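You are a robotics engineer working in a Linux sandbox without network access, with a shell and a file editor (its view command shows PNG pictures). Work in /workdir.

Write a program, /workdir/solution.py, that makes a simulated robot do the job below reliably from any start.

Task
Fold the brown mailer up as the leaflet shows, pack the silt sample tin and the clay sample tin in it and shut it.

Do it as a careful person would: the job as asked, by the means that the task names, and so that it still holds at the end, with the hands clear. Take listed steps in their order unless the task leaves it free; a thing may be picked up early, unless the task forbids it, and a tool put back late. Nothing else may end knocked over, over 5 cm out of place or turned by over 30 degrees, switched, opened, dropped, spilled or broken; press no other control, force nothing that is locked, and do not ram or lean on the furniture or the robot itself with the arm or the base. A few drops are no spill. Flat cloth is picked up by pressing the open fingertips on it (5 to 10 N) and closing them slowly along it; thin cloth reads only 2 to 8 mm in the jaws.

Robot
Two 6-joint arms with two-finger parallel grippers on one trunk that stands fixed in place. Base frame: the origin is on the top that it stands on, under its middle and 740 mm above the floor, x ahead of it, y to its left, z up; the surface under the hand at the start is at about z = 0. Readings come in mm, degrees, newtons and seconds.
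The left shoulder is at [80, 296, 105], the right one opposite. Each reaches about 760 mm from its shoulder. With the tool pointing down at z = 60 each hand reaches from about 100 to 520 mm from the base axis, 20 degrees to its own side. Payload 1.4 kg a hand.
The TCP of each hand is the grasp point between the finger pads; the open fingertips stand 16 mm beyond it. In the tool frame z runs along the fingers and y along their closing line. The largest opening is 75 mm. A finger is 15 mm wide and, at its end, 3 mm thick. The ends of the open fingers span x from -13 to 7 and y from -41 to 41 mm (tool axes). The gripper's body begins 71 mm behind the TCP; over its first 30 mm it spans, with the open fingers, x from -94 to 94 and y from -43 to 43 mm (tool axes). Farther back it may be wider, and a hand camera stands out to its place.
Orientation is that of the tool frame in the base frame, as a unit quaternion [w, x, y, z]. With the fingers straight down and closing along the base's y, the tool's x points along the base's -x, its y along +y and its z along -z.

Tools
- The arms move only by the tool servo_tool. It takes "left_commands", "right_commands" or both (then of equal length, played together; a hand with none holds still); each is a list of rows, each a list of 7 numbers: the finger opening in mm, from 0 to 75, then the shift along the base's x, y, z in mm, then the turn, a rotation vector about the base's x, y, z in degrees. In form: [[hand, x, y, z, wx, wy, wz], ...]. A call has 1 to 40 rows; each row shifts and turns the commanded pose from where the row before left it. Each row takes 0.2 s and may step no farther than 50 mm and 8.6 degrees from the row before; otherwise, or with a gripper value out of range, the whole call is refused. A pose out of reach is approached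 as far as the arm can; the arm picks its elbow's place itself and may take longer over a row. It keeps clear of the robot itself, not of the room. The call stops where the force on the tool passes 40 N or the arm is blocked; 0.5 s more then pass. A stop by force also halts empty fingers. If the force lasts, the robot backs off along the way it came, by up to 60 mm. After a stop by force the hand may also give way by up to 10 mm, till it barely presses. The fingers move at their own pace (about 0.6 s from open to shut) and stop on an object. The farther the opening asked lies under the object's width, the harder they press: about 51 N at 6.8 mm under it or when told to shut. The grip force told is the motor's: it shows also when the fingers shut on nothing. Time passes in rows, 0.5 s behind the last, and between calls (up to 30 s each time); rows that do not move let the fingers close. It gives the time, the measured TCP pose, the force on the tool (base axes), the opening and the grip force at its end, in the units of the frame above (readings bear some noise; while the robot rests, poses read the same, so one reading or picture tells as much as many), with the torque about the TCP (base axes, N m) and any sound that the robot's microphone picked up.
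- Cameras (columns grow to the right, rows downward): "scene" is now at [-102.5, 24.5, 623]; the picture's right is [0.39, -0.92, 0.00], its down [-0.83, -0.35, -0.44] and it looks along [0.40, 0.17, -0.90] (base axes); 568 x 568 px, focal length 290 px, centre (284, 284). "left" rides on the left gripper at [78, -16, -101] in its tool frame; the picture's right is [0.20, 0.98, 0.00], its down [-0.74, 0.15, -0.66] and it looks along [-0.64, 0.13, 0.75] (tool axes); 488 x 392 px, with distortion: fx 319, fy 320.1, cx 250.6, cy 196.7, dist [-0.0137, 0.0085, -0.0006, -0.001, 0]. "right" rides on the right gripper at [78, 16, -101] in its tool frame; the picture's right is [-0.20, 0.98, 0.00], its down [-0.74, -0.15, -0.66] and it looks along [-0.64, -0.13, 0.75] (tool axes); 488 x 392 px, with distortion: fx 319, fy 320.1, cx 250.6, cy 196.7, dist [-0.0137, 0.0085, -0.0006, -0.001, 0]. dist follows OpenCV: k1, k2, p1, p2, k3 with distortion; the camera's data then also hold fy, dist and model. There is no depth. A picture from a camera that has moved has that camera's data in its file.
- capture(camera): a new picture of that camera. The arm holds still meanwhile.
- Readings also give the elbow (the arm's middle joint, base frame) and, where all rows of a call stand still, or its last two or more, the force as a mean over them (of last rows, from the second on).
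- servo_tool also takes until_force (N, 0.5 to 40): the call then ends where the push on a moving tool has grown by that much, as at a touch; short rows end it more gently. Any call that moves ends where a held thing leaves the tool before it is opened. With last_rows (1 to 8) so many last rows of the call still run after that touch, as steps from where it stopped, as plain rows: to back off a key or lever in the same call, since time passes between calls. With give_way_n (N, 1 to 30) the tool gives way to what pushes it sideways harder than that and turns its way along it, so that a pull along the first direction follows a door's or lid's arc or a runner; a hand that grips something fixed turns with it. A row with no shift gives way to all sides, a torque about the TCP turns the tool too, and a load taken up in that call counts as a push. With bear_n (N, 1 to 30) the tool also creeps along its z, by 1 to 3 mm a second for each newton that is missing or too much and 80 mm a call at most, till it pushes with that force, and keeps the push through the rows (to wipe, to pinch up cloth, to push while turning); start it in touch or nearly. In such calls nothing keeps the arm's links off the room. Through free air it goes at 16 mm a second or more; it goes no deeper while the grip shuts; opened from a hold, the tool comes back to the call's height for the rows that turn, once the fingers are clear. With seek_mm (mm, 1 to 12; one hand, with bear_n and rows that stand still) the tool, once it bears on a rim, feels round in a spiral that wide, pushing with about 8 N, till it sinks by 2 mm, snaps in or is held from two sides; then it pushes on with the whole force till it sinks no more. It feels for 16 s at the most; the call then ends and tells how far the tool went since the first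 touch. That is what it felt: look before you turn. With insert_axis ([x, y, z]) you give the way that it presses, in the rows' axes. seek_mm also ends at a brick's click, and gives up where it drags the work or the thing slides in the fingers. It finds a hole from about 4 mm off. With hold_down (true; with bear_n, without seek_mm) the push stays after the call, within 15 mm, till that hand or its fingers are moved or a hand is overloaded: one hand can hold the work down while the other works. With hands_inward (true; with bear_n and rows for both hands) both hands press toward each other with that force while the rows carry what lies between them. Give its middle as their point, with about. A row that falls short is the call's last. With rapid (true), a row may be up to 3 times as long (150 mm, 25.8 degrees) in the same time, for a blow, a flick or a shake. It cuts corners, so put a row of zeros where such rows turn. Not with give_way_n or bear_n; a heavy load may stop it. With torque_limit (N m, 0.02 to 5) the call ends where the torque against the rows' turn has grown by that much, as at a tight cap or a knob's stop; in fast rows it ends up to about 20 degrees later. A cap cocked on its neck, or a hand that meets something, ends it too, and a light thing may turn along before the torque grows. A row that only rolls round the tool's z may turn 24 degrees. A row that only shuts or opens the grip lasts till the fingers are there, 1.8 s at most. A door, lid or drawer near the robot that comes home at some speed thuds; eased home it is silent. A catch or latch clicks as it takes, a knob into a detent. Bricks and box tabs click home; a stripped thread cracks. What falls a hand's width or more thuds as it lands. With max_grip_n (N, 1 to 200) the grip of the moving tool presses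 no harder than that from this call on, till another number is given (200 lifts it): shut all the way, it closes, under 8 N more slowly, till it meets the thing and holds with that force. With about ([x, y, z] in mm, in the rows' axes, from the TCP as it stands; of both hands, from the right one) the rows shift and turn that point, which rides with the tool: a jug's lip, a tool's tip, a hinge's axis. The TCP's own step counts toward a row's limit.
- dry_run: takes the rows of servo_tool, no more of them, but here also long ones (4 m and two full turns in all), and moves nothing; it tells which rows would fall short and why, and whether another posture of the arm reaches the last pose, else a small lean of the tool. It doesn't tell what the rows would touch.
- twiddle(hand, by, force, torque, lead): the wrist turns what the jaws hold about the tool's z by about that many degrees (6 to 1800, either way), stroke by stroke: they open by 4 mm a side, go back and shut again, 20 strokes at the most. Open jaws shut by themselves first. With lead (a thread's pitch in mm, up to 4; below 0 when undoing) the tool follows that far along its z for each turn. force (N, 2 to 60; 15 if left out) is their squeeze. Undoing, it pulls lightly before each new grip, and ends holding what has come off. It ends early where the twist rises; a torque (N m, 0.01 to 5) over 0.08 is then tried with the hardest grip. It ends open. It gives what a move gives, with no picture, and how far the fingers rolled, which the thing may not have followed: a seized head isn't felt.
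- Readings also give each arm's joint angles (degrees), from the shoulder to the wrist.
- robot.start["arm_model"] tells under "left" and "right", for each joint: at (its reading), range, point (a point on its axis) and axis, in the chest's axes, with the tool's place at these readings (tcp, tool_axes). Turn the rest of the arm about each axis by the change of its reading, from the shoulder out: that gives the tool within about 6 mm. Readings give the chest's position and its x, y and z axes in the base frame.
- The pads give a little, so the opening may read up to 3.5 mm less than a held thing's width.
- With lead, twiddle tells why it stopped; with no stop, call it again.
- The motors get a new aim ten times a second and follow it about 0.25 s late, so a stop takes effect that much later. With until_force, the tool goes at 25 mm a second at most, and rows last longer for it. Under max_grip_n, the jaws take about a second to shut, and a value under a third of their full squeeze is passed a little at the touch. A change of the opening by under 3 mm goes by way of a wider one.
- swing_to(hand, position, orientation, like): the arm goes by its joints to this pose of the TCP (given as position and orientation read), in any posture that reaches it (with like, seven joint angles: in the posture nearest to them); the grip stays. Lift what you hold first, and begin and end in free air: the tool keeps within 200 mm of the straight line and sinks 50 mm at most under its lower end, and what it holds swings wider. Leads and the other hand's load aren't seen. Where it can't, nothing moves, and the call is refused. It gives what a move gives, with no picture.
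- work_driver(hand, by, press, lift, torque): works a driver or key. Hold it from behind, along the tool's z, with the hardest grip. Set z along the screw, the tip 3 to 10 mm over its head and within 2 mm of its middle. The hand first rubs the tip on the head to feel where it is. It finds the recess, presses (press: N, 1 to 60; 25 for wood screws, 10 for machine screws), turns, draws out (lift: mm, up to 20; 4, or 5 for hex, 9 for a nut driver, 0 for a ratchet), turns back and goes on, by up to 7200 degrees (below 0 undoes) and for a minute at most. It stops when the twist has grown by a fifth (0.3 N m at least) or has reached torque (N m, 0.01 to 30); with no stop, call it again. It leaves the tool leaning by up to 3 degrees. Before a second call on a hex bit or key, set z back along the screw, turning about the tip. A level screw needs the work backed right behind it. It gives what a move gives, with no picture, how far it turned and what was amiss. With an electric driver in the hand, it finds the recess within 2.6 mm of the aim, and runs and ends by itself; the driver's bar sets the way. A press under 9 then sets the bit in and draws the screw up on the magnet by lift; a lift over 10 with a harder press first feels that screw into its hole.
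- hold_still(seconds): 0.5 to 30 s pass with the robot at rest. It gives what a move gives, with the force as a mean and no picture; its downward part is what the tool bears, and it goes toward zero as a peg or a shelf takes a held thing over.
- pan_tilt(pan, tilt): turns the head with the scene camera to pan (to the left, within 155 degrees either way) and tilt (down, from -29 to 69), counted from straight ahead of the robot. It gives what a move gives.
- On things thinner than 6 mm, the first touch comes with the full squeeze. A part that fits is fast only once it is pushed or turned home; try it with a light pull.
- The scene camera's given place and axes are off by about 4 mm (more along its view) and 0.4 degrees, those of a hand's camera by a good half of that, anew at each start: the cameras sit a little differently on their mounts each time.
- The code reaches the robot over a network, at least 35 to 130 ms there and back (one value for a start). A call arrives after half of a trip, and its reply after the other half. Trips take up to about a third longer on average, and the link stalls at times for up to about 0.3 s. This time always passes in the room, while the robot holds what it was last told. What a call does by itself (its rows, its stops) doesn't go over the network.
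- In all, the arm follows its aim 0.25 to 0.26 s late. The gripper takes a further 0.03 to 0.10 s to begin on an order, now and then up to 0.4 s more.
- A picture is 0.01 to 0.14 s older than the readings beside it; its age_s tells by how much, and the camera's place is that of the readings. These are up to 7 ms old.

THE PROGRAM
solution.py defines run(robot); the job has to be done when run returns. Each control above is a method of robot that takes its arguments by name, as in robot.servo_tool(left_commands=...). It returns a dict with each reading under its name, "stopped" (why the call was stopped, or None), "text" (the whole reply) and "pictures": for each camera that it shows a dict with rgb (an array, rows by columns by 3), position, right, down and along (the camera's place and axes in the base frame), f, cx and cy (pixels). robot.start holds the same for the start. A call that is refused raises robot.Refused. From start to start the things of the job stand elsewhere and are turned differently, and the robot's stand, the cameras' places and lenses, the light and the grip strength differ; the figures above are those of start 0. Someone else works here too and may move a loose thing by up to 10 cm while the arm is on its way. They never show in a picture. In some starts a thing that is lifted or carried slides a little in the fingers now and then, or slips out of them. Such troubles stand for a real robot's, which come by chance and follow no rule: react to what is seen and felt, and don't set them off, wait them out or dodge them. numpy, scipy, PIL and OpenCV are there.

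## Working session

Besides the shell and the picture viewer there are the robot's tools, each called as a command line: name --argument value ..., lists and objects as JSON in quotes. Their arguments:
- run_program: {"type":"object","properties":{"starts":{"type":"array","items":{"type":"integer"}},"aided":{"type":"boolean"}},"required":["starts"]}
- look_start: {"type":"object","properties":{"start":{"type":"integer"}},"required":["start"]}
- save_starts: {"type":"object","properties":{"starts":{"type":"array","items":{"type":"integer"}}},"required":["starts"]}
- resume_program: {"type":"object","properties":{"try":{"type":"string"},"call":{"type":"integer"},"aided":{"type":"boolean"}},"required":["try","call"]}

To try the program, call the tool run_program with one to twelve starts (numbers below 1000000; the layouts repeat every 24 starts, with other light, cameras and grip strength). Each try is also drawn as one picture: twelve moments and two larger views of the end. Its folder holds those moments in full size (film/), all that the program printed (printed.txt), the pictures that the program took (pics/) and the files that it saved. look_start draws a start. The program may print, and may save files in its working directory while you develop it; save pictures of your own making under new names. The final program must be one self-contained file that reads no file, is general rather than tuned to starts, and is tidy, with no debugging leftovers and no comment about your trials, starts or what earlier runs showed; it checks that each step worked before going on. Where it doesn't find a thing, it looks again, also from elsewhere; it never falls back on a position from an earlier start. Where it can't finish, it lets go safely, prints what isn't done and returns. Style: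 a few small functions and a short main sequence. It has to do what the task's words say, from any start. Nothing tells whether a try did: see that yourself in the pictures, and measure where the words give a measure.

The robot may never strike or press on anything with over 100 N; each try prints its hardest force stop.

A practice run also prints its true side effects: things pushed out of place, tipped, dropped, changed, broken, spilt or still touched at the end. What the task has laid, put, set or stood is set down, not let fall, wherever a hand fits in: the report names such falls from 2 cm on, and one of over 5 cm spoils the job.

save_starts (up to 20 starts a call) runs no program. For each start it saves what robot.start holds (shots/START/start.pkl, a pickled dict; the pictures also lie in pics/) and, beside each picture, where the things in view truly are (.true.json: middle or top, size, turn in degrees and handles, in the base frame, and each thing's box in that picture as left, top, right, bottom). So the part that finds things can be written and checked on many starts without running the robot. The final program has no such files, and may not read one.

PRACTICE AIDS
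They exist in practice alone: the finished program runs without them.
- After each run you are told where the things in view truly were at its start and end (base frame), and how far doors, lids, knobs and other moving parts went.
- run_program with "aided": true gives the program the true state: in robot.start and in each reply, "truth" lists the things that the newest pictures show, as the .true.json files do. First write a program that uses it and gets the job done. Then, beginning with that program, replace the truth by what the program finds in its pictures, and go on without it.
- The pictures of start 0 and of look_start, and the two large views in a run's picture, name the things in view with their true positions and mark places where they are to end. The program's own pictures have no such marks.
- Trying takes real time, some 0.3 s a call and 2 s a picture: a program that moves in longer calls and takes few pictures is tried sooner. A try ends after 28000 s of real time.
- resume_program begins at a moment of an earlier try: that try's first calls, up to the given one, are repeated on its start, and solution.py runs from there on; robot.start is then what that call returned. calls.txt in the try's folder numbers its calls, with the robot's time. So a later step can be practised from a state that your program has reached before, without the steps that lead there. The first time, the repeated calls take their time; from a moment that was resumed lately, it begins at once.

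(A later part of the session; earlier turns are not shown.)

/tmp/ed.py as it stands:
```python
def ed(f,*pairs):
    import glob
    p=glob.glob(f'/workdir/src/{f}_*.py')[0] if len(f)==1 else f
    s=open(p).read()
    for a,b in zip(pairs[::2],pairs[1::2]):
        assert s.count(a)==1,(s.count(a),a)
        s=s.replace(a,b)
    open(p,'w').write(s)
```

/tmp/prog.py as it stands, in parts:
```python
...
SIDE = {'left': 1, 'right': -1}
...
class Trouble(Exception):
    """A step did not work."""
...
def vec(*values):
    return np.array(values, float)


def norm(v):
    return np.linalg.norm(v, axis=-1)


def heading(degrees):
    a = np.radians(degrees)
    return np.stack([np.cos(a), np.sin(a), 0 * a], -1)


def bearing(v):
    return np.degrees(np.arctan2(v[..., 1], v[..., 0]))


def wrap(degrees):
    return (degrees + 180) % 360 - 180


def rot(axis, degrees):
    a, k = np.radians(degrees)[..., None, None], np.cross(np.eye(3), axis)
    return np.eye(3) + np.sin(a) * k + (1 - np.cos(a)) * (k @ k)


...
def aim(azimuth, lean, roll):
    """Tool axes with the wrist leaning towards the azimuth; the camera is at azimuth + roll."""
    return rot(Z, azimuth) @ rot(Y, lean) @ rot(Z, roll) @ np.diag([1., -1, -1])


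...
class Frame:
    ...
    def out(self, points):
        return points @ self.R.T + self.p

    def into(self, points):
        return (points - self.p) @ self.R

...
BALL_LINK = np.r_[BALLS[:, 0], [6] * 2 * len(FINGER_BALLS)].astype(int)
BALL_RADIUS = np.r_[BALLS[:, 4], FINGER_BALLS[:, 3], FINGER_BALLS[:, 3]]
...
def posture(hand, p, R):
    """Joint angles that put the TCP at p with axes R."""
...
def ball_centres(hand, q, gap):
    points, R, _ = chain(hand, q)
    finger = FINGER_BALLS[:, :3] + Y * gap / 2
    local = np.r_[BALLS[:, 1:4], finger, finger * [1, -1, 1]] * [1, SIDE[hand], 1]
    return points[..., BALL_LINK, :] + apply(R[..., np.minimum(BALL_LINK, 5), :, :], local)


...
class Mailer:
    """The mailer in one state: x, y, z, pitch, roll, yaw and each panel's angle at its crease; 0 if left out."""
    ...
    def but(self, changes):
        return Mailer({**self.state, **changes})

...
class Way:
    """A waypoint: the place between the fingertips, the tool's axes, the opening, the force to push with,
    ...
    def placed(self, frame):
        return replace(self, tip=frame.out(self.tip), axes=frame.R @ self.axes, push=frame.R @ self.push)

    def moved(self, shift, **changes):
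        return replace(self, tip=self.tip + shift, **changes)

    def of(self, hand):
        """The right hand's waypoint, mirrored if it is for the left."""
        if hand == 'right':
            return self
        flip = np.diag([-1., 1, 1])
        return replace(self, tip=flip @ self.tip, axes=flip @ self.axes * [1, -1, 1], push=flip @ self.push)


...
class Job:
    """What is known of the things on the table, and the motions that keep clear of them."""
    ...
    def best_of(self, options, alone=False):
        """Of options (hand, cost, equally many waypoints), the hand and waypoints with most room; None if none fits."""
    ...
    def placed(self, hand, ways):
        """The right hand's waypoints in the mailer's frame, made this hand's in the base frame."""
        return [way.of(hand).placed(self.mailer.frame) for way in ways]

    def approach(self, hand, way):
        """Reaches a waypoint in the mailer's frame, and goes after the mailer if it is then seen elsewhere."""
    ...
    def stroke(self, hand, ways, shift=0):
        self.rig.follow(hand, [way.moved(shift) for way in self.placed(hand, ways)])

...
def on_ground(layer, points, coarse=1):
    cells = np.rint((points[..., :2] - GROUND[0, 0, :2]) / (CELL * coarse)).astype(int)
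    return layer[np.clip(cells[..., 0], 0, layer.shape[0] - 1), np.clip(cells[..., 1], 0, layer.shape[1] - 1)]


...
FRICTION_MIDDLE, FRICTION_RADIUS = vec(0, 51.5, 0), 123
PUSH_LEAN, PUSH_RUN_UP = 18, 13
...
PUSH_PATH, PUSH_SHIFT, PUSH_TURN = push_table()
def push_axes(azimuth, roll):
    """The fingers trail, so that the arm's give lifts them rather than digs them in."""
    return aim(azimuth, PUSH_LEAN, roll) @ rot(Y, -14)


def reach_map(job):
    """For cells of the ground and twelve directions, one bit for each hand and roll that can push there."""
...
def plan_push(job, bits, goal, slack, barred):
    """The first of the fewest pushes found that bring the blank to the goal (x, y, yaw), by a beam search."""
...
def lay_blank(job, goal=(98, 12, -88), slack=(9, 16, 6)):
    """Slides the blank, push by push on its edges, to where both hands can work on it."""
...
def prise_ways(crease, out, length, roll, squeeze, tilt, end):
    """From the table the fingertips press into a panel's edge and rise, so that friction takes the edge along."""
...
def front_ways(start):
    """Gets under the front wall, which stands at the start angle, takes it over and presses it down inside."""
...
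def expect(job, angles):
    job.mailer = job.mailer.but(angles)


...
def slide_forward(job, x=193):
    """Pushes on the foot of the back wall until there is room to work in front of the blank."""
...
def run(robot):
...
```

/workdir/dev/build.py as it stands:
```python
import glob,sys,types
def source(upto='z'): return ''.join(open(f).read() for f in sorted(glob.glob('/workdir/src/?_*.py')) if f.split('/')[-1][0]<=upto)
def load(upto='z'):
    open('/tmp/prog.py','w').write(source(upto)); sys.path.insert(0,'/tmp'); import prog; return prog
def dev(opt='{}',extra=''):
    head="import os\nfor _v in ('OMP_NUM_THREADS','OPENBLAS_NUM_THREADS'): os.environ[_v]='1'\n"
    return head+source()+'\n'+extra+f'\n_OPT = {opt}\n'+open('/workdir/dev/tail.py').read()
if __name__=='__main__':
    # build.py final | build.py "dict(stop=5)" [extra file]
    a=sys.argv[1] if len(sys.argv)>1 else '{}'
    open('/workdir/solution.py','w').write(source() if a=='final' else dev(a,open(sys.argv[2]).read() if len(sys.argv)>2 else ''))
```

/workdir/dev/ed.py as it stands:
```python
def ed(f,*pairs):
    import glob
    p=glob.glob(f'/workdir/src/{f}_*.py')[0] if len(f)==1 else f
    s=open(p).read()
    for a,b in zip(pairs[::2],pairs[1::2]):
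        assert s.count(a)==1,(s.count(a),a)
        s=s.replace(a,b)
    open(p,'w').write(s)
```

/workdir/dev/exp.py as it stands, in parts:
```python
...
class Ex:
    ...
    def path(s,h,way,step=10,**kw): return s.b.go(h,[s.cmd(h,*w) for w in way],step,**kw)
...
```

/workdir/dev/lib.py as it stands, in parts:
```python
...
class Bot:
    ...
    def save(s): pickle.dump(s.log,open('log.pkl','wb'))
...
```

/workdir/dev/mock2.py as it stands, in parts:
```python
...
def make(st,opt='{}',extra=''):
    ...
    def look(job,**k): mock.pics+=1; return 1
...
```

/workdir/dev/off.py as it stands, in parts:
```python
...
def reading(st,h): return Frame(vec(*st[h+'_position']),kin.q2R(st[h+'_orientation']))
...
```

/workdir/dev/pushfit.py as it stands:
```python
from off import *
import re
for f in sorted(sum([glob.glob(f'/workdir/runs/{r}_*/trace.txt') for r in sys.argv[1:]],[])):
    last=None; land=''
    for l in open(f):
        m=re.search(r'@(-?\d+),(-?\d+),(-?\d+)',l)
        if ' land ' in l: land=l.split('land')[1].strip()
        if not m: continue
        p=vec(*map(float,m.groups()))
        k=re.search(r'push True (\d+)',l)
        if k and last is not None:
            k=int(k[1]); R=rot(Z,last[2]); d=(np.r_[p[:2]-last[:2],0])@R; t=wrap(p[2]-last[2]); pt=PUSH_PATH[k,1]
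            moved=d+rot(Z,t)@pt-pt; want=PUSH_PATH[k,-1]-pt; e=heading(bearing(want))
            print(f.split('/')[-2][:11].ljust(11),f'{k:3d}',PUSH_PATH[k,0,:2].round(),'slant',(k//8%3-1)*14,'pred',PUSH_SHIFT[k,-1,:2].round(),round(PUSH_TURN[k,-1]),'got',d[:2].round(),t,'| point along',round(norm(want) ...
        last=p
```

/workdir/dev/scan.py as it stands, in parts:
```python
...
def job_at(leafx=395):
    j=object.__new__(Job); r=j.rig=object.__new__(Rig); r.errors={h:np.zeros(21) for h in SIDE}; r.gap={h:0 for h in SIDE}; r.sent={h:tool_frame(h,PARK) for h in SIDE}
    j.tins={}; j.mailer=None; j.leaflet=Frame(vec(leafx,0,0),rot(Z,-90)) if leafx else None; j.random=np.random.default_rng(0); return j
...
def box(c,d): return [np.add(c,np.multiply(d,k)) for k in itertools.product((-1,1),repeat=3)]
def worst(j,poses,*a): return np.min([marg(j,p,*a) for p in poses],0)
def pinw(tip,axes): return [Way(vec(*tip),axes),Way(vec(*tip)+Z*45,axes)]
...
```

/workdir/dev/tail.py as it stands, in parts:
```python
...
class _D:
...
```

```bash
cd /workdir/dev; cat > /tmp/a.py <<'E'
import sys; sys.path.insert(0,'/workdir/dev')
from scan import *
j=job_at()
pr=prise_ways(vec(-25,-54,0),-90,54.5,90,17,.15,40); pr+=[pr[0].moved(Z*45),pr[0].moved((0,-4,25))]; fw=front_ways(11)
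p=pinw((-41,28,3),aim(135,25,60))
for x in (175,190,205,220,235,250):
  for y in (-15,10,35):
    B=box((x,y,-90),(0,0,8)); print(x,y,'pin',worst(j,B,'left',p),'prise',worst(j,B,'right',pr,p[0]),'front',worst(j,B,'right',fw,p[0]))
for az,lean,roll in itertools.product((180,),(0,12,25),(0,180)):
    ws=[Way(vec(0,v,z),aim(az,lean,roll),70) for v,z in ((8,45),(8,7),(70,7),(130,7),(120,45))]
    print(az,lean,roll,worst(j,box((105,8,-90),(14,18,7)),'left',ws),worst(j,box((105,8,-90),(14,18,7)),'right',[w.of('left') for w in ws]))
E
python3 /tmp/a.py
```

```text
175 -15 pin [ 76. 157.  56. 113.  25.] prise [-20.  37.  67. 275.  23.] front [-28.  17.  67. 215.  16.]
175 10 pin [ 78. 182.  56. 110.  25.] prise [-12.  22.  67. 275.  20.] front [-20.  17.  67. 215.  13.]
175 35 pin [ 77. 208.  56. 108.  24.] prise [ -0.   7.  67. 275.  17.] front [ -9.  -0.  67. 215.  10.]
190 -15 pin [ 76. 159.  56.  98.  23.] prise [ -5.  31.  67. 262.  23.] front [-13.  17.  67. 202.  17.]
190 10 pin [ 78. 185.  56.  95.  23.] prise [  1.  15.  67. 262.  20.] front [ -7.  10.  67. 202.  14.]
190 35 pin [ 80. 210.  56.  92.  23.] prise [ 12.  -1.  67. 262.  17.] front [  2.  -4.  67. 202.  11.]
205 -15 pin [ 76. 162.  56.  83.  21.] prise [ 10.  26.  67. 248.  23.] front [  2.  16.  67. 188.  17.]
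205 10 pin [ 77. 186.  56.  80.  22.] prise [ 14.  10.  67. 248.  20.] front [  6.   4.  67. 188.  14.]
205 35 pin [ 79. 212.  56.  77.  21.] prise [ 25.  -6.  67. 248.  17.] front [ 15.  -6.  67. 188.  11.]
220 -15 pin [ 75. 165.  56.  68.  20.] prise [ 24.  22.  67. 235.  23.] front [ 17.  11.  67. 175.  18.]
220 10 pin [ 77. 189.  56.  65.  20.] prise [ 27.   6.  67. 235.  20.] front [ 20.  -0.  67. 175.  15.]
220 35 pin [ 79. 215.  56.  62.  20.] prise [ 36. -10.  67. 235.  17.] front [ 28. -11.  67. 175.  11.]
235 -15 pin [ 74. 169.  56.  53.  18.] prise [ 36.  16.  67. 221.  22.] front [ 29.   8.  67. 161.  18.]
235 10 pin [ 76. 193.  56.  50.  18.] prise [ 39.   5.  67. 221.  20.] front [ 31.  -3.  67. 161.  15.]
235 35 pin [ 78. 219.  56.  48.  18.] prise [ 47. -12.  67. 221.  16.] front [ 40. -14.  67. 161.  11.]
250 -15 pin [ 74. 171.  56.  38.  15.] prise [ 49.  11.  67. 208.  22.] front [ 41.  -0.  67. 148.  18.]
250 10 pin [ 76. 195.  56.  36.  16.] prise [ 52.   2.  67. 208.  19.] front [ 44.  -5.  67. 148.  15.]
250 35 pin [ 78. 219.  56.  33.  16.] prise [ 59. -11.  67. 208.  16.] front [ 52. -16.  67. 148.  12.]
180 0 0 [-1. 65. 76. 98. 19.] [ 1. 53. 76. 98. 17.]
180 0 180 [  1. 133.  76.  98. -62.] [ -1. 117.  76.  98. -62.]
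180 12 0 [ 3. 93. 77. 98. 32.] [ 2. 78. 77. 98. 31.]
180 12 180 [  0. 149.  57.  97. -62.] [ -4. 137.  57.  97. -62.]
180 25 0 [  1. 135.  64.  98.  37.] [  3. 119.  64.  98.  40.]
180 25 180 [ -1. 169.  34.  90. -62.] [ -5. 156.  34.  90. -62.]
```

```bash
cd /workdir/dev; python3 - <<'E'
from ed import ed
ed('h','''def slide_forward(job, x=193):
    """Pushes on the foot of the back wall until there is room to work in front of the blank."""
    for _ in range(3):
        if abs(job.mailer['x'] - x) < 15 or job.mailer['x'] > x:
            return
        axes = aim(210, 15, -30)
        job.approach('left', Way(vec(8, 15, 45), axes).of('left'))
        far = 56 + x - job.mailer['x']
        job.stroke('left', [Way(vec(8, v, z), axes, step=step).of('left')
                            for v, z, step in ((20, 9, 12), (far, 9, 8), (far - 27, 9, 15), (far - 37, 45, 15))])
        moved = job.mailer.frame.out(Y * (far - 56))
        expect(job, {'x': moved[0], 'y': moved[1]})
        job.look()
''','''def slide_forward(job, goal=vec(216, -3, 0)):
    """Makes room in front of the blank. One finger pushes the back wall's foot, the other keeps the base from tipping."""
    for _ in range(3):
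        if job.mailer['x'] > goal[0] - 12:
            return
        start = Way(vec(0, 16, 7), aim(0, 20, 0), 56, step=12)
        job.approach('left', start.moved(Z * 40))
        u, v, _ = job.mailer.frame.into(goal)
        shift = vec(np.clip(u, -v / 4, v / 4), v, 0)
        end = start.moved(shift * [-1, 1, 0] + Y * 14, step=7)
        job.stroke('left', [start, start.moved(Y * 12), end, end.moved(Y * -10), end.moved((0, -14, 40), step=15)])
        expect(job, dict(zip('xy', job.mailer.frame.out(shift))))
        job.look()
''')
ed('f','''    right = [(202, -32, 180), (202, 0, 180), (202, 32, 180), (180, 49.3, -90), (180, -49.3, 90), (120, 169, 180),
             (35, 262, -90), (30, -108.5, 90), (68, -108.5, 90)]''','''    right = [(202, -24, 180), (202, 0, 180), (202, 24, 180), (178, 49.3, -90), (178, -49.3, 90), (120, 169, 180),
             (30, 262, -90), (30, -108.5, 90), (68, -108.5, 90)]''',
"for slant in (-14, 0, 14):","for slant in (-10, 0, 10):",
"FRICTION_MIDDLE, FRICTION_RADIUS = vec(0, 51.5, 0), 123","FRICTION_MIDDLE, FRICTION_RADIUS = vec(0, 51.5, 0), 132",
"for length in (12, 20, 30, 45, 65, 90, 120, 155):","for length in (10, 18, 30, 45, 65, 90, 115, 145):",
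"path = shift + rot(Z, turn) @ (point - 3 * heading(inward))","path = shift + rot(Z, turn) @ (point + PUSH_LAG * heading(inward))",
"PUSH_LEAN, PUSH_RUN_UP = 18, 13","PUSH_LEAN, PUSH_RUN_UP, PUSH_LAG = 18, 13, 5",
"order = order[on_ground(job.table, middle[order]) > 70]","order = order[on_ground(job.table, middle[order]) >= inside]",
"    poses, firsts, visited =","    inside = min(120, on_ground(job.table, job.mailer.frame.out(FRICTION_MIDDLE)))\n    poses, firsts, visited =",
"goal=(98, 12, -88)","goal=(96, 15, -88)")
E
cat > pushsim.py <<'E'
import os; os.environ['OPENBLAS_NUM_THREADS']=os.environ['OMP_NUM_THREADS']='1'
import mock2,sys,numpy as np,time
os.chdir('/tmp')
for st in map(int,sys.argv[2:]):
    S,mock=mock2.make(st,'dict(stop=3)'); S.run(mock); job=S._D.job; m0=job.mailer; bits=S.reach_map(job); S.reach_map=lambda j:bits; S.Job.park=lambda *a:None; out=[]
    for seed in range(int(sys.argv[1])):
        r=np.random.default_rng(seed); job.mailer=m0; n=[0,0]; T=[]
        def push(job,k):
            path,frame=S.PUSH_PATH[k],job.mailer.frame; along=S.heading(S.bearing(path[-1]-path[1]))
            options=[(hand,abs(turn)/5,[S.Way(tip,S.push_axes(S.bearing(along)+turn,roll)).placed(frame) for tip in (path[0]+S.Z*45,path[0],path[4],path[-1],path[-1]+S.Z*45)]) for hand in S.SIDE for turn in range(-45,46,15) for roll in range(0,360,15)]
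            if not job.best_of(options,alone=True): n[1]+=1; return False
            n[0]+=1; L=S.norm(path[-1]-path[1]); f=max(0,1+r.normal()*4/L)*(r.uniform(.3,1) if r.random()<.12 else 1); t=S.PUSH_TURN[k,-1]*f; dt=t*r.uniform(-.3,.15)+r.normal()*L/100
            pt=path[1]; sh=S.PUSH_SHIFT[k,-1]*f; sh=sh+S.rot(S.Z,t)@pt-S.rot(S.Z,t+dt)@pt+np.r_[r.normal(size=2)*L/30,0]; x,y,_=frame.out(sh)
            job.mailer=job.mailer.but(dict(x=x,y=y,yaw=S.wrap(job.mailer['yaw']+t+dt))); T.append((round(x),round(y),round(job.mailer['yaw']))); return True
        S.push_blank=push
        try: S.lay_blank(job); out.append(f'{n[0]}/{n[1]}')
        except S.Trouble as e: out.append(f'FAIL {str(e)[:6]} {n} {T[-3:]}')
    print(st,out,flush=True)
E
(timeout 500 python3 pushsim.py 4 1 3 4 0 > /tmp/o1.txt 2>&1 &); timeout 500 python3 pushsim.py 4 8 9 13 19 15; cat /tmp/o1.txt
```

```text
ALL OK 69.4 
8 ['10/0', '9/0', '10/0', '10/0']
ALL OK 66.2 
9 ['9/0', '9/0', '9/0', '15/0']
ALL OK 70.4 
13 ['11/0', '9/0', '9/0', '9/0']
ALL OK 99.00000000000003 
19 ['9/0', '9/0', '8/0', '11/0']
ALL OK 68.4 
15 ['5/0', '2/0', '4/0', '2/0']
ALL OK 63.80000000000002 
1 ['9/0', '9/0', '10/0', '10/0']
ALL OK 69.4 
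3 ['14/0', '10/0', '10/0', 'FAIL no way [7, 0] [(145, 114, -143), (150, 99, -138), (154, 85, -135)]']
ALL OK 79.4 
4 ['10/0', '10/0', '10/0', '9/0']
ALL OK 66.2 
0 ['6/0', '3/0', '4/0', '3/0']
```

```bash
cd /workdir/dev; python3 - <<'E'
from ed import ed
ed('f',"def plan_push(job, bits, goal, slack, barred):","def plan_push(job, bits, goal, slack, barred, inside):",
'''    """The first of the fewest pushes found that bring the blank to the goal (x, y, yaw), by a beam search."""''',
'''    """The first of the fewest pushes found that bring the blank to the goal (x, y, yaw); None if none are found.

    A beam search, in which the blank's middle stays so far inside the table."""''',
"    inside = min(120, on_ground(job.table, job.mailer.frame.out(FRICTION_MIDDLE)))\n","",
"    raise Trouble('no way is found to slide the blank into place')\n","",
'''        push = plan_push(job, bits, goal, slack, barred)
''','''        plans = (plan_push(job, bits, goal, slack, barred, inside) for inside in (120, 85, 50))
        push = next((push for push in plans if push is not None), None)
        if push is None:
            raise Trouble('no way is found to slide the blank into place')
''')
E
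python3 mock2.py "dict(stop=8)" 14; grep -E "MOCK|no route" /tmp/trace14.txt; python3 build.py "{}"
```

```text
# 14 ALL OK 357.6000000000001 
   pics 48 cpu 16 pushes 2
```

run_program --starts '[18,0,1,14]' --aided true

```text
start 18: the program ran to its end; ended at 304 s after 205 calls; force stops 0; side effects: mailer is still touched; mailer front is still touched; picture: runs/076_start18/film.png
truly, at the start (base frame, mm): brown mailer middle [149.0, 2.0, 2.0], turned -61.0 degrees; silt sample tin middle [273.0, 283.0, 12.0], turned -64.0 degrees; brown mailer inside top [152.0, 4.0, 3.0], turned -61.0 degrees; clay sample tin middle [274.0, -199.0, 12.0], turned -17.0 degrees; brown mailer tuck flap middle [357.0, 117.0, 2.0], turned to -0.0 degrees (shut 90.0, open 0.0); brown mailer left lid wing middle [244.0, 165.0, 2.0], turned to 0.0 degrees (shut 90.0, open 0.0); brown mailer right inner wall middle [234.0, -153.0, 2.0], turned to 0.0 degrees (shut 90.0, open 0.0); brown mailer lid middle [290.0, 80.0, 2.0], turned to -0.0 degrees (shut 90.0, open 0.0); brown mailer right wall top middle [220.0, -126.0, 2.0], turned to 0.0 degrees (shut 90.0, open 0.0); mailer leaflet middle [522.0, 22.0, 133.0], turned -93.0 degrees; brown mailer right back ear middle [271.0, -54.0, 2.0], turned to 0.0 degrees (shut 90.0, open 0.0); brown mailer right outer wall middle [205.0, -99.0, 2.0], turned to -0.0 degrees (shut 90.0, open 0.0); brown mailer left back ear middle [167.0, 136.0, 2.0], turned to 0.0 degrees (shut 90.0, open 0.0); brown mailer right lid wing middle [338.0, -5.0, 2.0], turned to 0.0 degrees (shut 90.0, open 0.0); brown mailer back wall middle [220.0, 42.0, 2.0], turned to -0.0 degrees (shut 90.0, open 0.0); brown mailer right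 front ear middle [131.0, -131.0, 2.0], turned to -0.0 degrees (shut 90.0, open 0.0)
truly, at the end (base frame, mm): brown mailer middle [212.0, 2.0, 2.0], turned -99.0 degrees; brown mailer inside top [216.0, 2.0, 3.0], turned -99.0 degrees; clay sample tin middle [216.0, -404.0, 12.0], turned -18.0 degrees; brown mailer front wall middle [136.0, 14.0, 16.0], turned to 30.9 degrees (shut 90.0, open 0.0); brown mailer back wall middle [285.0, -9.0, 21.0], turned to 44.4 degrees (shut 90.0, open 0.0); brown mailer left back ear middle [301.0, 98.0, 20.0], turned to 0.2 degrees (shut 90.0, open 0.0); brown mailer left outer wall middle [230.0, 117.0, 2.0], turned to 0.1 degrees (shut 90.0, open 0.0); brown mailer left front ear middle [154.0, 122.0, 15.0], turned to 0.0 degrees (shut 90.0, open 0.0); brown mailer left wall top middle [235.0, 147.0, 2.0], turned to -0.0 degrees (shut 90.0, open 0.0); brown mailer lid middle [341.0, -18.0, 77.0], turned to 0.3 degrees (shut 90.0, open 0.0); brown mailer left lid wing middle [357.0, 78.0, 78.0], turned to 0.4 degrees (shut 90.0, open 0.0); brown mailer left inner wall middle [240.0, 177.0, 2.0], turned to -0.0 degrees (shut 90.0, open 0.0); brown mailer right front ear middle [120.0, -93.0, 15.0], turned to 0.0 degrees (shut 90.0, open 0.0); brown mailer right back ear middle [267.0, -116.0, 20.0], turned to 0.1 degrees (shut 90.0, open 0.0); brown mailer right outer wall middle [194.0, -112.0, 2.0], turned to 0.0 degrees (shut 90.0, open 0.0); brown mailer right lid wing middle [322.0, -112.0, 83.0], turned to 20.9 degrees (shut 90.0, open 0.0)
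truly, parts that move: brown mailer tuck flap turns from 90 (shut) to 0 (open) degrees: -0 at the start, -0 to 0.2 on the way, 0.2 at the end; brown mailer left lid wing turns from 90 (shut) to 0 (open) degrees: 0 at the start, 0 to 0.5 on the way, 0.4 at the end; brown mailer right inner wall turns from 90 (shut) to 0 (open) degrees: 0 at the start, 0 to 0.1 on the way, 0.1 at the end; brown mailer lid turns from 90 (shut) to 0 (open) degrees: -0 at the start, -0 to 13.4 on the way, 0.3 at the end; brown mailer right wall top turns from 90 (shut) to 0 (open) degrees: 0 at the start, -0.1 to 0 on the way, -0.1 at the end; brown mailer right back ear turns from 90 (shut) to 0 (open) degrees: 0 at the start, 0 to 0.1 on the way, 0.1 at the end; brown mailer right outer wall turns from 90 (shut) to 0 (open) degrees: -0 at the start, -0 to -0 on the way, 0 at the end; brown mailer left back ear turns from 90 (shut) to 0 (open) degrees: 0 at the start, 0 to 0.2 on the way, 0.2 at the end
FAILED 6 Trouble('an arm fell short') ['raise_front:1599', '_g:1824', 'stroke:946', 'follow:706', 'play:691'] front=31 back=44 rwi=21 @212,2,-99

start 0: the program ran to its end; ended at 310 s after 206 calls; force stops 0; side effects: mailer is still touched; picture: runs/076_start0/film.png
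truly, at the start (base frame, mm): brown mailer middle [136.0, 154.0, 2.0], turned -89.0 degrees; silt sample tin middle [117.0, 486.0, 12.0], turned 150.0 degrees; brown mailer inside top [140.0, 154.0, 3.0], turned -89.0 degrees; clay sample tin middle [338.0, -176.0, 12.0], turned 123.0 degrees; brown mailer tuck flap middle [374.0, 158.0, 2.0], turned to -0.0 degrees (shut 90.0, open 0.0); brown mailer left lid wing middle [297.0, 253.0, 2.0], turned to 0.0 degrees (shut 90.0, open 0.0); brown mailer lid middle [298.0, 156.0, 2.0], turned to -0.0 degrees (shut 90.0, open 0.0); mailer leaflet middle [517.0, 105.0, 133.0], turned -80.0 degrees; brown mailer left back ear middle [215.0, 263.0, 2.0], turned to 0.0 degrees (shut 90.0, open 0.0); brown mailer back wall middle [218.0, 155.0, 2.0], turned to -0.0 degrees (shut 90.0, open 0.0); brown mailer right lid wing middle [300.0, 59.0, 2.0], turned to 0.0 degrees (shut 90.0, open 0.0); brown mailer right back ear middle [218.0, 46.0, 2.0], turned to 0.0 degrees (shut 90.0, open 0.0); brown mailer left outer wall middle [134.0, 270.0, 2.0], turned to -0.0 degrees (shut 90.0, open 0.0); brown mailer left wall top middle [134.0, 300.0, 2.0], turned to 0.0 degrees (shut 90.0, open 0.0); brown mailer left inner wall middle [133.0, 331.0, 2.0], turned to 0.0 degrees (shut 90.0, open 0.0); brown mailer right outer wall middle [138.0, 38.0, 2.0], turned to -0.0 degrees (shut 90.0, open 0.0)
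truly, at the end (base frame, mm): brown mailer middle [228.0, 12.0, 2.0], turned -109.0 degrees; silt sample tin middle [117.0, 486.0, 12.0], turned 150.0 degrees; brown mailer inside top [231.0, 11.0, 3.0], turned -109.0 degrees; clay sample tin middle [224.0, -407.0, 12.0], turned 123.0 degrees; brown mailer back wall middle [298.0, -13.0, 20.0], turned to 42.1 degrees (shut 90.0, open 0.0); brown mailer left back ear middle [333.0, 90.0, 19.0], turned to 0.1 degrees (shut 90.0, open 0.0); brown mailer left outer wall middle [266.0, 121.0, 2.0], turned to 0.1 degrees (shut 90.0, open 0.0); brown mailer left wall top middle [276.0, 151.0, 2.0], turned to -0.1 degrees (shut 90.0, open 0.0); brown mailer lid middle [354.0, -32.0, 74.0], turned to 0.5 degrees (shut 90.0, open 0.0); brown mailer left lid wing middle [386.0, 59.0, 74.0], turned to 0.1 degrees (shut 90.0, open 0.0); brown mailer front wall middle [151.0, 39.0, 2.0], turned to 0.0 degrees (shut 90.0, open 0.0); brown mailer left front ear middle [188.0, 141.0, 2.0], turned to 0.0 degrees (shut 90.0, open 0.0); brown mailer left inner wall middle [286.0, 179.0, 2.0], turned to 0.1 degrees (shut 90.0, open 0.0); brown mailer right back ear middle [261.0, -115.0, 19.0], turned to 0.1 degrees (shut 90.0, open 0.0); brown mailer right outer wall middle [189.0, -98.0, 2.0], turned to 0.0 degrees (shut 90.0, open 0.0); brown mailer right lid wing middle [317.0, -120.0, 81.0], turned to 24.9 degrees (shut 90.0, open 0.0)
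truly, parts that move: brown mailer tuck flap turns from 90 (shut) to 0 (open) degrees: -0 at the start, -0 to 0.1 on the way, 0.1 at the end; brown mailer left lid wing turns from 90 (shut) to 0 (open) degrees: 0 at the start, -0.1 to 0.1 on the way, 0.1 at the end; brown mailer lid turns from 90 (shut) to 0 (open) degrees: -0 at the start, -0 to 12.7 on the way, 0.5 at the end; brown mailer left back ear turns from 90 (shut) to 0 (open) degrees: 0 at the start, 0 to 0.1 on the way, 0.1 at the end; brown mailer back wall turns from 90 (shut) to 0 (open) degrees: -0 at the start, -0 to 87.8 on the way, 42.1 at the end; brown mailer right lid wing turns from 90 (shut) to 0 (open) degrees: 0 at the start, 0 to 46.3 on the way, 24.9 at the end; brown mailer right back ear turns from 90 (shut) to 0 (open) degrees: 0 at the start, 0 to 0.1 on the way, 0.1 at the end; brown mailer left outer wall turns from 90 (shut) to 0 (open) degrees: -0 at the start, -0 to 0.1 on the way, 0.1 at the end
FAILED 6 NoWay('no free way is found for the right arm') ['raise_front:1598', 'prise:1548', 'approach:939', 'reach:900', 'travel:897'] back=42 rwi=25 @228,12,-109

start 1: the program ran to its end; ended at 334 s after 200 calls; force stops 0; side effects: mailer left inner is still touched; picture: runs/076_start1/film.png
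truly, at the start (base frame, mm): brown mailer middle [149.0, 128.0, 2.0], turned 117.0 degrees; silt sample tin middle [187.0, -176.0, 12.0], turned -10.0 degrees; brown mailer inside top [146.0, 126.0, 3.0], turned 117.0 degrees; clay sample tin middle [101.0, 555.0, 12.0], turned 125.0 degrees; brown mailer front wall middle [221.0, 165.0, 2.0], turned to 0.0 degrees (shut 90.0, open 0.0); brown mailer right front ear middle [170.0, 261.0, 2.0], turned to -0.0 degrees (shut 90.0, open 0.0); brown mailer left front ear middle [270.0, 68.0, 2.0], turned to -0.0 degrees (shut 90.0, open 0.0); brown mailer right outer wall middle [96.0, 231.0, 2.0], turned to -0.0 degrees (shut 90.0, open 0.0); brown mailer left inner wall middle [231.0, -30.0, 2.0], turned to 0.0 degrees (shut 90.0, open 0.0); brown mailer right wall top middle [82.0, 258.0, 2.0], turned to 0.0 degrees (shut 90.0, open 0.0); brown mailer right inner wall middle [68.0, 285.0, 2.0], turned to 0.0 degrees (shut 90.0, open 0.0); brown mailer left outer wall middle [203.0, 25.0, 2.0], turned to -0.0 degrees (shut 90.0, open 0.0); brown mailer left wall top middle [217.0, -3.0, 2.0], turned to 0.0 degrees (shut 90.0, open 0.0); brown mailer back wall middle [77.0, 90.0, 2.0], turned to -0.0 degrees (shut 90.0, open 0.0); brown mailer right back ear middle [28.0, 187.0, 2.0], turned to 0.0 degrees (shut 90.0, open 0.0); brown mailer left back ear middle [128.0, -5.0, 2.0], turned to 0.0 degrees (shut 90.0, open 0.0)
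truly, at the end (base frame, mm): brown mailer middle [97.0, 11.0, 2.0], turned -90.0 degrees; silt sample tin middle [219.0, -399.0, 12.0], turned -40.0 degrees; brown mailer inside top [101.0, 11.0, 3.0], turned -90.0 degrees; clay sample tin middle [101.0, 555.0, 12.0], turned 125.0 degrees; brown mailer left inner wall middle [95.0, 188.0, 2.0], turned to 0.1 degrees (shut 90.0, open 0.0); brown mailer left wall top middle [96.0, 158.0, 2.0], turned to -0.1 degrees (shut 90.0, open 0.0); brown mailer left back ear middle [176.0, 120.0, 2.0], turned to 0.2 degrees (shut 90.0, open 0.0); brown mailer left outer wall middle [96.0, 127.0, 2.0], turned to -0.0 degrees (shut 90.0, open 0.0); brown mailer left lid wing middle [258.0, 109.0, 2.0], turned to 0.1 degrees (shut 90.0, open 0.0); brown mailer left front ear middle [16.0, 119.0, 2.0], turned to 0.1 degrees (shut 90.0, open 0.0); brown mailer back wall middle [178.0, 12.0, 2.0], turned to 0.0 degrees (shut 90.0, open 0.0); brown mailer lid middle [258.0, 12.0, 2.0], turned to 0.0 degrees (shut 90.0, open 0.0); brown mailer front wall middle [15.0, 11.0, 2.0], turned to -0.1 degrees (shut 90.0, open 0.0); brown mailer tuck flap middle [334.0, 13.0, 2.0], turned to -0.0 degrees (shut 90.0, open 0.0); brown mailer right lid wing middle [260.0, -85.0, 2.0], turned to 0.0 degrees (shut 90.0, open 0.0); brown mailer right back ear middle [178.0, -97.0, 2.0], turned to 0.2 degrees (shut 90.0, open 0.0)
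truly, parts that move: brown mailer front wall turns from 90 (shut) to 0 (open) degrees: 0 at the start, -0.2 to 0.1 on the way, -0.1 at the end; brown mailer right front ear turns from 90 (shut) to 0 (open) degrees: -0 at the start, -0 to 0.1 on the way, 0.1 at the end; brown mailer left front ear turns from 90 (shut) to 0 (open) degrees: -0 at the start, -0 to 0.1 on the way, 0.1 at the end; brown mailer right outer wall turns from 90 (shut) to 0 (open) degrees: -0 at the start, -0 to 0.1 on the way, 0 at the end; brown mailer left inner wall turns from 90 (shut) to 0 (open) degrees: 0 at the start, 0 to 0.1 on the way, 0.1 at the end; brown mailer right wall top turns from 90 (shut) to 0 (open) degrees: 0 at the start, -0.1 to 0 on the way, -0.1 at the end; brown mailer right inner wall turns from 90 (shut) to 0 (open) degrees: 0 at the start, 0 to 0.1 on the way, 0.1 at the end; brown mailer left outer wall turns from 90 (shut) to 0 (open) degrees: -0 at the start, -0 to 0.1 on the way, -0 at the end
FAILED 3 Trouble('an arm fell short') ['lay_blank:1327', '_g:1824', 'push_blank:1307', 'follow:706', 'play:691']  @97,11,-90

start 14: the program ran to its end; ended at 292 s after 193 calls; force stops 0; side effects: mailer is still touched; picture: runs/076_start14/film.png
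truly, at the start (base frame, mm): brown mailer middle [173.0, 141.0, 2.0], turned -114.0 degrees; silt sample tin middle [103.0, 499.0, 12.0], turned -31.0 degrees; brown mailer inside top [176.0, 140.0, 3.0], turned -114.0 degrees; clay sample tin middle [294.0, -195.0, 12.0], turned 76.0 degrees; mailer leaflet middle [521.0, 225.0, 133.0], turned -80.0 degrees; brown mailer left lid wing middle [360.0, 164.0, 2.0], turned to 0.0 degrees (shut 90.0, open 0.0); brown mailer left back ear middle [290.0, 208.0, 2.0], turned to 0.0 degrees (shut 90.0, open 0.0); brown mailer left inner wall middle [245.0, 303.0, 2.0], turned to 0.0 degrees (shut 90.0, open 0.0); brown mailer left wall top middle [232.0, 276.0, 2.0], turned to 0.0 degrees (shut 90.0, open 0.0); brown mailer left outer wall middle [220.0, 247.0, 2.0], turned to -0.0 degrees (shut 90.0, open 0.0); brown mailer lid middle [320.0, 76.0, 2.0], turned to -0.0 degrees (shut 90.0, open 0.0); brown mailer back wall middle [247.0, 108.0, 2.0], turned to -0.0 degrees (shut 90.0, open 0.0); brown mailer tuck flap middle [390.0, 45.0, 2.0], turned to -0.0 degrees (shut 90.0, open 0.0); brown mailer left front ear middle [143.0, 273.0, 2.0], turned to -0.0 degrees (shut 90.0, open 0.0); brown mailer right lid wing middle [282.0, -13.0, 2.0], turned to 0.0 degrees (shut 90.0, open 0.0); brown mailer front wall middle [98.0, 174.0, 2.0], turned to 0.0 degrees (shut 90.0, open 0.0)
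truly, at the end (base frame, mm): brown mailer middle [225.0, 22.0, 2.0], turned -112.0 degrees; silt sample tin middle [103.0, 499.0, 12.0], turned -31.0 degrees; brown mailer inside top [228.0, 20.0, 3.0], turned -112.0 degrees; clay sample tin middle [222.0, -402.0, 12.0], turned 76.0 degrees; brown mailer back wall middle [294.0, -6.0, 20.0], turned to 43.1 degrees (shut 90.0, open 0.0); brown mailer left back ear middle [333.0, 95.0, 19.0], turned to 0.1 degrees (shut 90.0, open 0.0); brown mailer left outer wall middle [268.0, 129.0, 2.0], turned to 0.1 degrees (shut 90.0, open 0.0); brown mailer left wall top middle [279.0, 158.0, 2.0], turned to -0.1 degrees (shut 90.0, open 0.0); brown mailer lid middle [348.0, -27.0, 75.0], turned to 0.5 degrees (shut 90.0, open 0.0); brown mailer left lid wing middle [384.0, 63.0, 76.0], turned to 0.3 degrees (shut 90.0, open 0.0); brown mailer front wall middle [149.0, 52.0, 2.0], turned to 0.0 degrees (shut 90.0, open 0.0); brown mailer left front ear middle [191.0, 152.0, 2.0], turned to 0.0 degrees (shut 90.0, open 0.0); brown mailer left inner wall middle [290.0, 186.0, 2.0], turned to 0.1 degrees (shut 90.0, open 0.0); brown mailer right back ear middle [252.0, -106.0, 19.0], turned to 0.1 degrees (shut 90.0, open 0.0); brown mailer right outer wall middle [182.0, -86.0, 2.0], turned to 0.1 degrees (shut 90.0, open 0.0); brown mailer right lid wing middle [308.0, -115.0, 81.0], turned to 19.2 degrees (shut 90.0, open 0.0)
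truly, parts that move: brown mailer left lid wing turns from 90 (shut) to 0 (open) degrees: 0 at the start, 0 to 0.3 on the way, 0.3 at the end; brown mailer left back ear turns from 90 (shut) to 0 (open) degrees: 0 at the start, 0 to 0.1 on the way, 0.1 at the end; brown mailer left inner wall turns from 90 (shut) to 0 (open) degrees: 0 at the start, 0 to 0.1 on the way, 0.1 at the end; brown mailer left wall top turns from 90 (shut) to 0 (open) degrees: 0 at the start, -0.1 to 0 on the way, -0.1 at the end; brown mailer left outer wall turns from 90 (shut) to 0 (open) degrees: -0 at the start, -0 to 0.1 on the way, 0.1 at the end; brown mailer lid turns from 90 (shut) to 0 (open) degrees: -0 at the start, -0 to 12.7 on the way, 0.5 at the end; brown mailer back wall turns from 90 (shut) to 0 (open) degrees: -0 at the start, -0 to 92.7 on the way, 43.1 at the end; brown mailer tuck flap turns from 90 (shut) to 0 (open) degrees: -0 at the start, -0 to 0.2 on the way, 0.2 at the end
FAILED 6 NoWay('no free way is found for the right arm') ['raise_front:1598', 'prise:1548', 'approach:939', 'reach:900', 'travel:897'] back=43 rwi=19 @225,22,-112
```

```bash
cd /workdir/runs; for s in 18 0 14; do echo "#### $s"; sed -n '/== 5/,$p' 076_start$s/trace.txt | grep -v "learn_errors$" | cut -c1-230 | grep -v "look 1.00"; done; echo; echo "#### 1"; sed -n '/== 3/,$p' 076_start1/trace.txt | cut -c1-200 | grep -v look; cd ../dev; python3 pushfit.py 076
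```

```text
#### 18
146 == 5 lifting the lid
151   land l [-0.2 -1.3  2.3]
153   pin l [-22.  170.1  -1.2] F[  4.1  -0.6 -19. ] g0.0
161   land r [1.  0.3 1.2]
163  stroke prise<lift_lid r [107.8 166.9  33.2] F[-9.8  0.7 -2.3] g0.0 rwi=44 @96,17,-94
164  stroke lift_lid r [128.8 167.8  53.9] F[-0.   0.7  4.3] g0.0 rwi=18 @96,17,-94
170   land l [0.8 0.2 1.5]
171   pin l [-27.6  -2.3   3.4] F[  0.2   1.9 -15.8] g0.0
178  stroke lift_lid r [145.4 111.5 113.7] F[ 0.2 -0.3  1.6] g0.0 back=49 rwi=21 @96,17,-94
182   look 0.97 err [ 5.2 -1.6 -0.2] back 50  lift_lid
182 == done 5 clock 266 cpu 1 back=49 rwi=21 @96,17,-94
182 == 6 raising the front wall
185   look 0.98 err [ 5.2 -1.5 -0.2] back 50  approach<slide_forward<raise_front
186  stroke slide_forward<raise_front l [  9.5 131.1  43.7] F[-1.6 -0.5  8.1] g56.2 back=44 rwi=21 @212,3,-99
187   look 0.97 err [ 4.8 -1.7 -0.4] back 47  slide_forward<raise_front
190   look 0.98 err [ 4.7 -1.7 -0.4] back 47  approach<pin_down<raise_front
192   land l [ 0.1 -1.4  2.5]
195   pin l [-44.1  25.8   2.2] F[ -0.2  -4.6 -22.7] g0.0
196   blocked right [74.4  4.9 92.3 66.6 94.9  1.9] goal [84.  28.  83.9 68.5 93.   1.1] travel<reach<approach<prise<raise_front
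199   look 0.94 err [ 5.  -2.4 -0.6] back 52  approach<prise<raise_front
201   land r [1.1 0.4 0.7]
203  stroke prise<raise_front r [-24.5 -96.4  29.2] F[-1.3 15.4  3.4] g0.0 front=31 back=44 rwi=21 @212,2,-99
204    ! stroke<raise_front ['right hand out of reach, approached as far as the arm can: row 2 (row 2: the arm would meet the other arm; short by 8.0 mm and 1.0 degrees)']
204 FAILED Trouble('an arm fell short') ['raise_front:1599', '_g:1824', 'stroke:946', 'follow:706', 'play:691']
#### 0
152 == 5 lifting the lid
157   land l [-0.1 -1.2  1.5]
160   pin l [-25.4 161.6  -1.7] F[  3.2  -0.5 -18.6] g0.0
165   land r [-0.   0.5  4.8]
167  stroke prise<lift_lid r [ 75.2 178.7  29.8] F[-0.1 -0.7 -3.7] g0.0 rwi=16 @104,19,-91
168  stroke lift_lid r [131.1 168.1  55.4] F[-0.5 -0.  -0.5] g0.0 rwi=16 @104,19,-91
174   land l [-0.3 -1.1  2.2]
176   pin l [-27.9  -2.    3.3] F[ -0.3   1.8 -16.2] g0.0
184  stroke lift_lid r [146.3 111.1 117.5] F[-2.1 -0.6 -3.5] g0.0 back=46 rwi=25 @103,19,-91
188   look 0.97 err [-8.5  2.1  0.5] back 47  lift_lid
188 == done 5 clock 284 cpu 1 back=46 rwi=25 @103,20,-91
188 == 6 raising the front wall
192  stroke slide_forward<raise_front l [ 25.4 138.2  47.2] F[-0.5  0.   1.3] g55.6 back=42 rwi=25 @228,12,-109
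193   look 0.97 err [-10.    2.2  -0.2] back 43  slide_forward<raise_front
196   look 0.97 err [-10.1   2.2  -0.1] back 42  approach<pin_down<raise_front
198   land l [-1.1 -0.5  0.8]
201   pin l [-43.6  25.1   0.6] F[ -0.1  -4.4 -22.4] g0.0
202   blocked right [71.   7.8 88.9 69.7 90.9  8.4] goal [80.9 34.9 72.3 69.3 91.1  9.7] travel<reach<approach<prise<raise_front
203   blocked right [78.5  2.6 98.3 46.  93.2  5.5] goal [80.9 34.9 72.3 69.3 91.1  9.7] travel<reach<approach<prise<raise_front
204   blocked right [67.1  8.9 90.2 77.5 72.5 26.8] goal [80.9 34.9 72.3 69.3 91.1  9.7] travel<reach<approach<prise<raise_front
205   blocked right [68.4  8.3 89.3 76.  92.9 31.8] goal [80.9 34.9 72.3 69.3 91.1  9.7] travel<reach<approach<prise<raise_front
205 FAILED NoWay('no free way is found for the right arm') ['raise_front:1598', 'prise:1548', 'approach:939', 'reach:900', 'travel:897']
#### 14
140 == 5 lifting the lid
145   land l [0.6 0.1 1.7]
147   pin l [-23.4 163.8  -2.1] F[  3.7   0.4 -19.5] g0.0
152   land r [0.8 0.2 4. ]
154  stroke prise<lift_lid r [ 76.  180.1  28.4] F[-0.4 -0.4 -1.6] g0.0 rwi=15 @107,11,-86
155  stroke lift_lid r [129.3 167.6  54.3] F[0.4 0.4 2.4] g0.0 rwi=15 @107,11,-86
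161   land l [ 0.5 -0.8  2.2]
163   pin l [-26.6  -2.1   3.6] F[ -0.2   2.  -16.4] g0.0
171  stroke lift_lid r [143.8 112.5 117.9] F[-0.  -0.1  0.2] g0.0 back=49 rwi=19 @107,11,-86
175   look 0.97 err [-3.1  1.  -0.3] back 51  lift_lid
175 == done 5 clock 266 cpu 1 back=49 rwi=19 @107,11,-86
175 == 6 raising the front wall
179  stroke slide_forward<raise_front l [ 23.3 128.2  44.4] F[-2.2 -0.5  6.5] g56.3 back=43 rwi=19 @225,22,-112
180   look 0.97 err [-3.6  0.5  0.2] back 44  slide_forward<raise_front
183   look 0.98 err [-3.7  0.7  0.3] back 41  approach<pin_down<raise_front
185   land l [-0.6  0.5  1.6]
188   pin l [-41.2  26.1   1.2] F[  0.3  -4.7 -22.9] g0.0
189   blocked right [71.   9.4 83.9 72.6 86.8  8.4] goal [80.5 36.8 69.1 70.4 88.3 12.7] travel<reach<approach<prise<raise_front
190   blocked right [ 77.7   2.4  94.8  64.1  81.8 -14.1] goal [80.5 36.8 69.1 70.4 88.3 12.7] travel<reach<approach<prise<raise_front
191   blocked right [ 72.9   7.6  86.6  72.6 102.1  -1.7] goal [80.5 36.8 69.1 70.4 88.3 12.7] travel<reach<approach<prise<raise_front
192   blocked right [ 57.9   6.6  99.2  78.5  92.2 -25.8] goal [80.5 36.8 69.1 70.4 88.3 12.7] travel<reach<approach<prise<raise_front
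192 FAILED NoWay('no free way is found for the right arm') ['raise_front:1598', 'prise:1548', 'approach:939', 'reach:900', 'travel:897']

#### 1
72 == 3 laying the blank ready
77   land l [ 0. -1. -2.]
80  push True 173 [  30.  -121.5] len 89 turn 13  @79,101,127
87   land r [-0.2  0.1  3.2]
90  push True 303 [-178.    62.3] len 143 turn 30  @112,183,150
97   land l [-1.2 -1.4  0.3]
100  push True 295 [-178.    62.3] len 143 turn 30  @108,242,179
106   land l [ 0.  -1.4 -4.1]
110  push True 111 [178.  -62.3] len 143 turn 28  @105,182,-158
117   land r [ 0.6 -1.2  3.9]
120  push True 361 [-30. 275.] len 18 turn 3  @98,195,-156
127   land l [ 1.  -1.  -0.4]
130  push True 295 [-178.    62.3] len 143 turn 30  @50,221,-125
136   land l [ 0.2 -0.9 -3.5]
140  push True 207 [  68.  -121.5] len 143 turn 23  @135,155,-110
146   land l [ 0.9 -1.9 -3.5]
149  push True 287 [-215.   24.] len 145 turn -4  @108,15,-111
154   land l [ 1.  -1.2 -1.8]
157  push True 292 [-178.    62.3] len 65 turn 13  @84,7,-98
164   land r [-1.   1.3  4. ]
167  push True 356 [-133.  169.] len 64 turn -13  @72,-12,-110
172   land r [-0.6 -0.1  4.4]
175  push True 125 [133. 169.] len 89 turn 18  @76,20,-93
180   land r [-0.6  0.5  4.5]
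183  push True 411 [ -68.  -121.5] len 45 turn -5  @127,16,-97
188   land r [ 0.  -0.4  3.5]
191  push True 73 [178.   62.3] len 18 turn -4  @120,19,-99
198   land l [ 1.2 -1.2 -2.3]
199    ! push_blank<lay_blank ["left hand out of reach, approached as far as the arm can: row 24 (row 24: the arm would meet the robot's body; short by 4.0 mm and 0.0 degrees)"]
199 FAILED Trouble('an arm fell short') ['lay_blank:1327', '_g:1824', 'push_blank:1307', 'follow:706', 'play:691']
076_start0  358 [-133.  169.] slant 14 pred [31.  3.] -23 got [59.  6.] -19.0 | point along 113 125 across -4 l [ 0.1 -0.  -0.5]
076_start0  276 [-215.   24.] slant 0 pred [64.  3.] 5 got [63.  4.] 4.0 | point along 65 62 across 5 l [ 1.1 -0.1  1.2]
076_start0  308 [-178.   62.] slant 14 pred [ 19. -21.] 13 got [ 18. -20.] 14.0 | point along 65 66 across 0 l [-0.6 -1.1  2.1]
076_start1  173 [  30. -122.] slant -14 pred [16. 71.] 13 got [ 8. 75.] 10.0 | point along 89 84 across 13 l [ 0. -1. -2.]
076_start1  303 [-178.   62.] slant 0 pred [ 39. -42.] 30 got [ 46. -76.] 23.0 | point along 143 155 across -2 r [-0.2  0.1  3.2]
076_start1  295 [-178.   62.] slant -14 pred [ 30. -45.] 30 got [ 33. -49.] 29.0 | point along 143 145 across 1 l [-1.2 -1.4  0.3]
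076_start1  111 [178. -62.] slant 0 pred [13. 53.] 28 got [ 2. 60.] 23.0 | point along 143 133 across 7 l [ 0.  -1.4 -4.1]
076_start1  361 [-30. 275.] slant -14 pred [  1. -12.] 3 got [  2. -15.] 2.0 | point along 18 17 across 4 r [ 0.6 -1.2  3.9]
076_start1  295 [-178.   62.] slant -14 pred [ 30. -45.] 30 got [ 33. -43.] 31.0 | point along 143 146 across 3 l [ 1.  -1.  -0.4]
076_start1  207 [  68. -122.] slant 0 pred [ -0. 104.] 23 got [  5. 107.] 15.0 | point along 143 132 across 2 l [ 0.2 -0.9 -3.5]
076_start1  287 [-215.   24.] slant 14 pred [139.  20.] -4 got [141.  23.] -1.0 | point along 145 143 across -7 l [ 0.9 -1.9 -3.5]
076_start1  292 [-178.   62.] slant -14 pred [ 11. -22.] 13 got [ 16. -20.] 13.0 | point along 65 61 across 6 l [ 1.  -1.2 -1.8]
076_start1  356 [-133.  169.] slant 14 pred [18.  3.] -13 got [20. -9.] -12.0 | point along 64 58 across -12 r [-1.   1.3  4. ]
076_start1  125 [133. 169.] slant -14 pred [-24.   3.] 18 got [-31.  -7.] 17.0 | point along 89 87 across 12 r [-0.6 -0.1  4.4]
076_start1  411 [ -68. -122.] slant -14 pred [ 4. 38.] -5 got [ 1. 51.] -4.0 | point along 45 56 across 0 r [-0.6  0.5  4.5]
076_start1   73 [178.  62.] slant -14 pred [-5. -6.] -4 got [-2. -7.] -2.0 | point along 18 14 across 1 r [ 0.  -0.4  3.5]
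076_start14 278 [-215.   24.] slant 0 pred [113.   9.] 10 got [113.  12.] 8.0 | point along 115 112 across 7 l [0.3 0.9 0.3]
076_start14 309 [-178.   62.] slant 14 pred [ 27. -28.] 19 got [ 28. -28.] 20.0 | point along 90 95 across 0 l [-0.2  0.6  0.2]
076_start18  79 [178.  62.] slant -14 pred [-48. -40.] -30 got [-50. -41.] -33.0 | point along 144 155 across -2 r [-0.9  0.   0.3]
```

```bash
cd /workdir/dev; cat > /tmp/a.py <<'E'
import sys; sys.path.insert(0,'/workdir/dev')
from off import *
L=pickle.load(open(f'/workdir/runs/076_start18/log.pkl','rb'))
for n in (199,203,204):
  e=L[n]; M=Mailer(e['mailer'])
  for k in ('read','sent'):
    f={h:reading(e['state'],h) if k=='read' else Frame(*e['sent'][h]) for h in SIDE}; c={h:ball_centres(h,posture(h,f[h].p,f[h].R),0) for h in SIDE}
    d=norm(c['left'][:,None]-c['right'])-BALL_RADIUS-BALL_RADIUS[:,None]
    for o in np.argsort(d.ravel())[:2]:
        i,j=np.unravel_index(o,d.shape); print(n,k,round(d[i,j]),'left',i,BALL_LINK[i],M.frame.into(c['left'][i]),'right',j,BALL_LINK[j],M.frame.into(c['right'][j]))
E
python3 /tmp/a.py; python3 -c "
from PIL import Image
im=Image.open('/workdir/runs/076_start18/film.png').crop((100,600,1280,1000)); im.save('/tmp/m.png')"; ls ../runs/076_start18/pics | tail -4
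```

```text
199 read 9 left 4 1 [-217.9 -129.5  237.8] right 14 3 [-132.8 -131.1  231.7]
199 read 14 left 5 1 [-204.7 -110.4  282. ] right 14 3 [-132.8 -131.1  231.7]
199 sent 7 left 4 1 [-215.8 -127.5  236.2] right 14 3 [-133.6 -132.5  231.6]
199 sent 11 left 5 1 [-201.9 -107.7  279.9] right 14 3 [-133.6 -132.5  231.6]
203 read 22 left 4 1 [-218.1 -131.   237.8] right 14 3 [-135.1  -84.5  213.9]
203 read 25 left 5 1 [-204.9 -111.8  282.1] right 14 3 [-135.1  -84.5  213.9]
203 sent 19 left 5 1 [-202.1 -109.   279.9] right 14 3 [-137.1  -76.9  217.8]
203 sent 20 left 4 1 [-215.9 -128.8  236.2] right 14 3 [-137.1  -76.9  217.8]
204 read 22 left 4 1 [-218.1 -131.   237.8] right 14 3 [-134.4  -85.1  214.3]
204 read 25 left 5 1 [-204.9 -111.8  282.1] right 14 3 [-134.4  -85.1  214.3]
204 sent 10 left 4 1 [-215.9 -128.8  236.2] right 14 3 [-133.6 -137.4  211.6]
204 sent 23 left 3 1 [-229.8 -148.7  192.5] right 14 3 [-133.6 -137.4  211.6]
224_scene.json
224_scene.png
231_scene.json
231_scene.png
```

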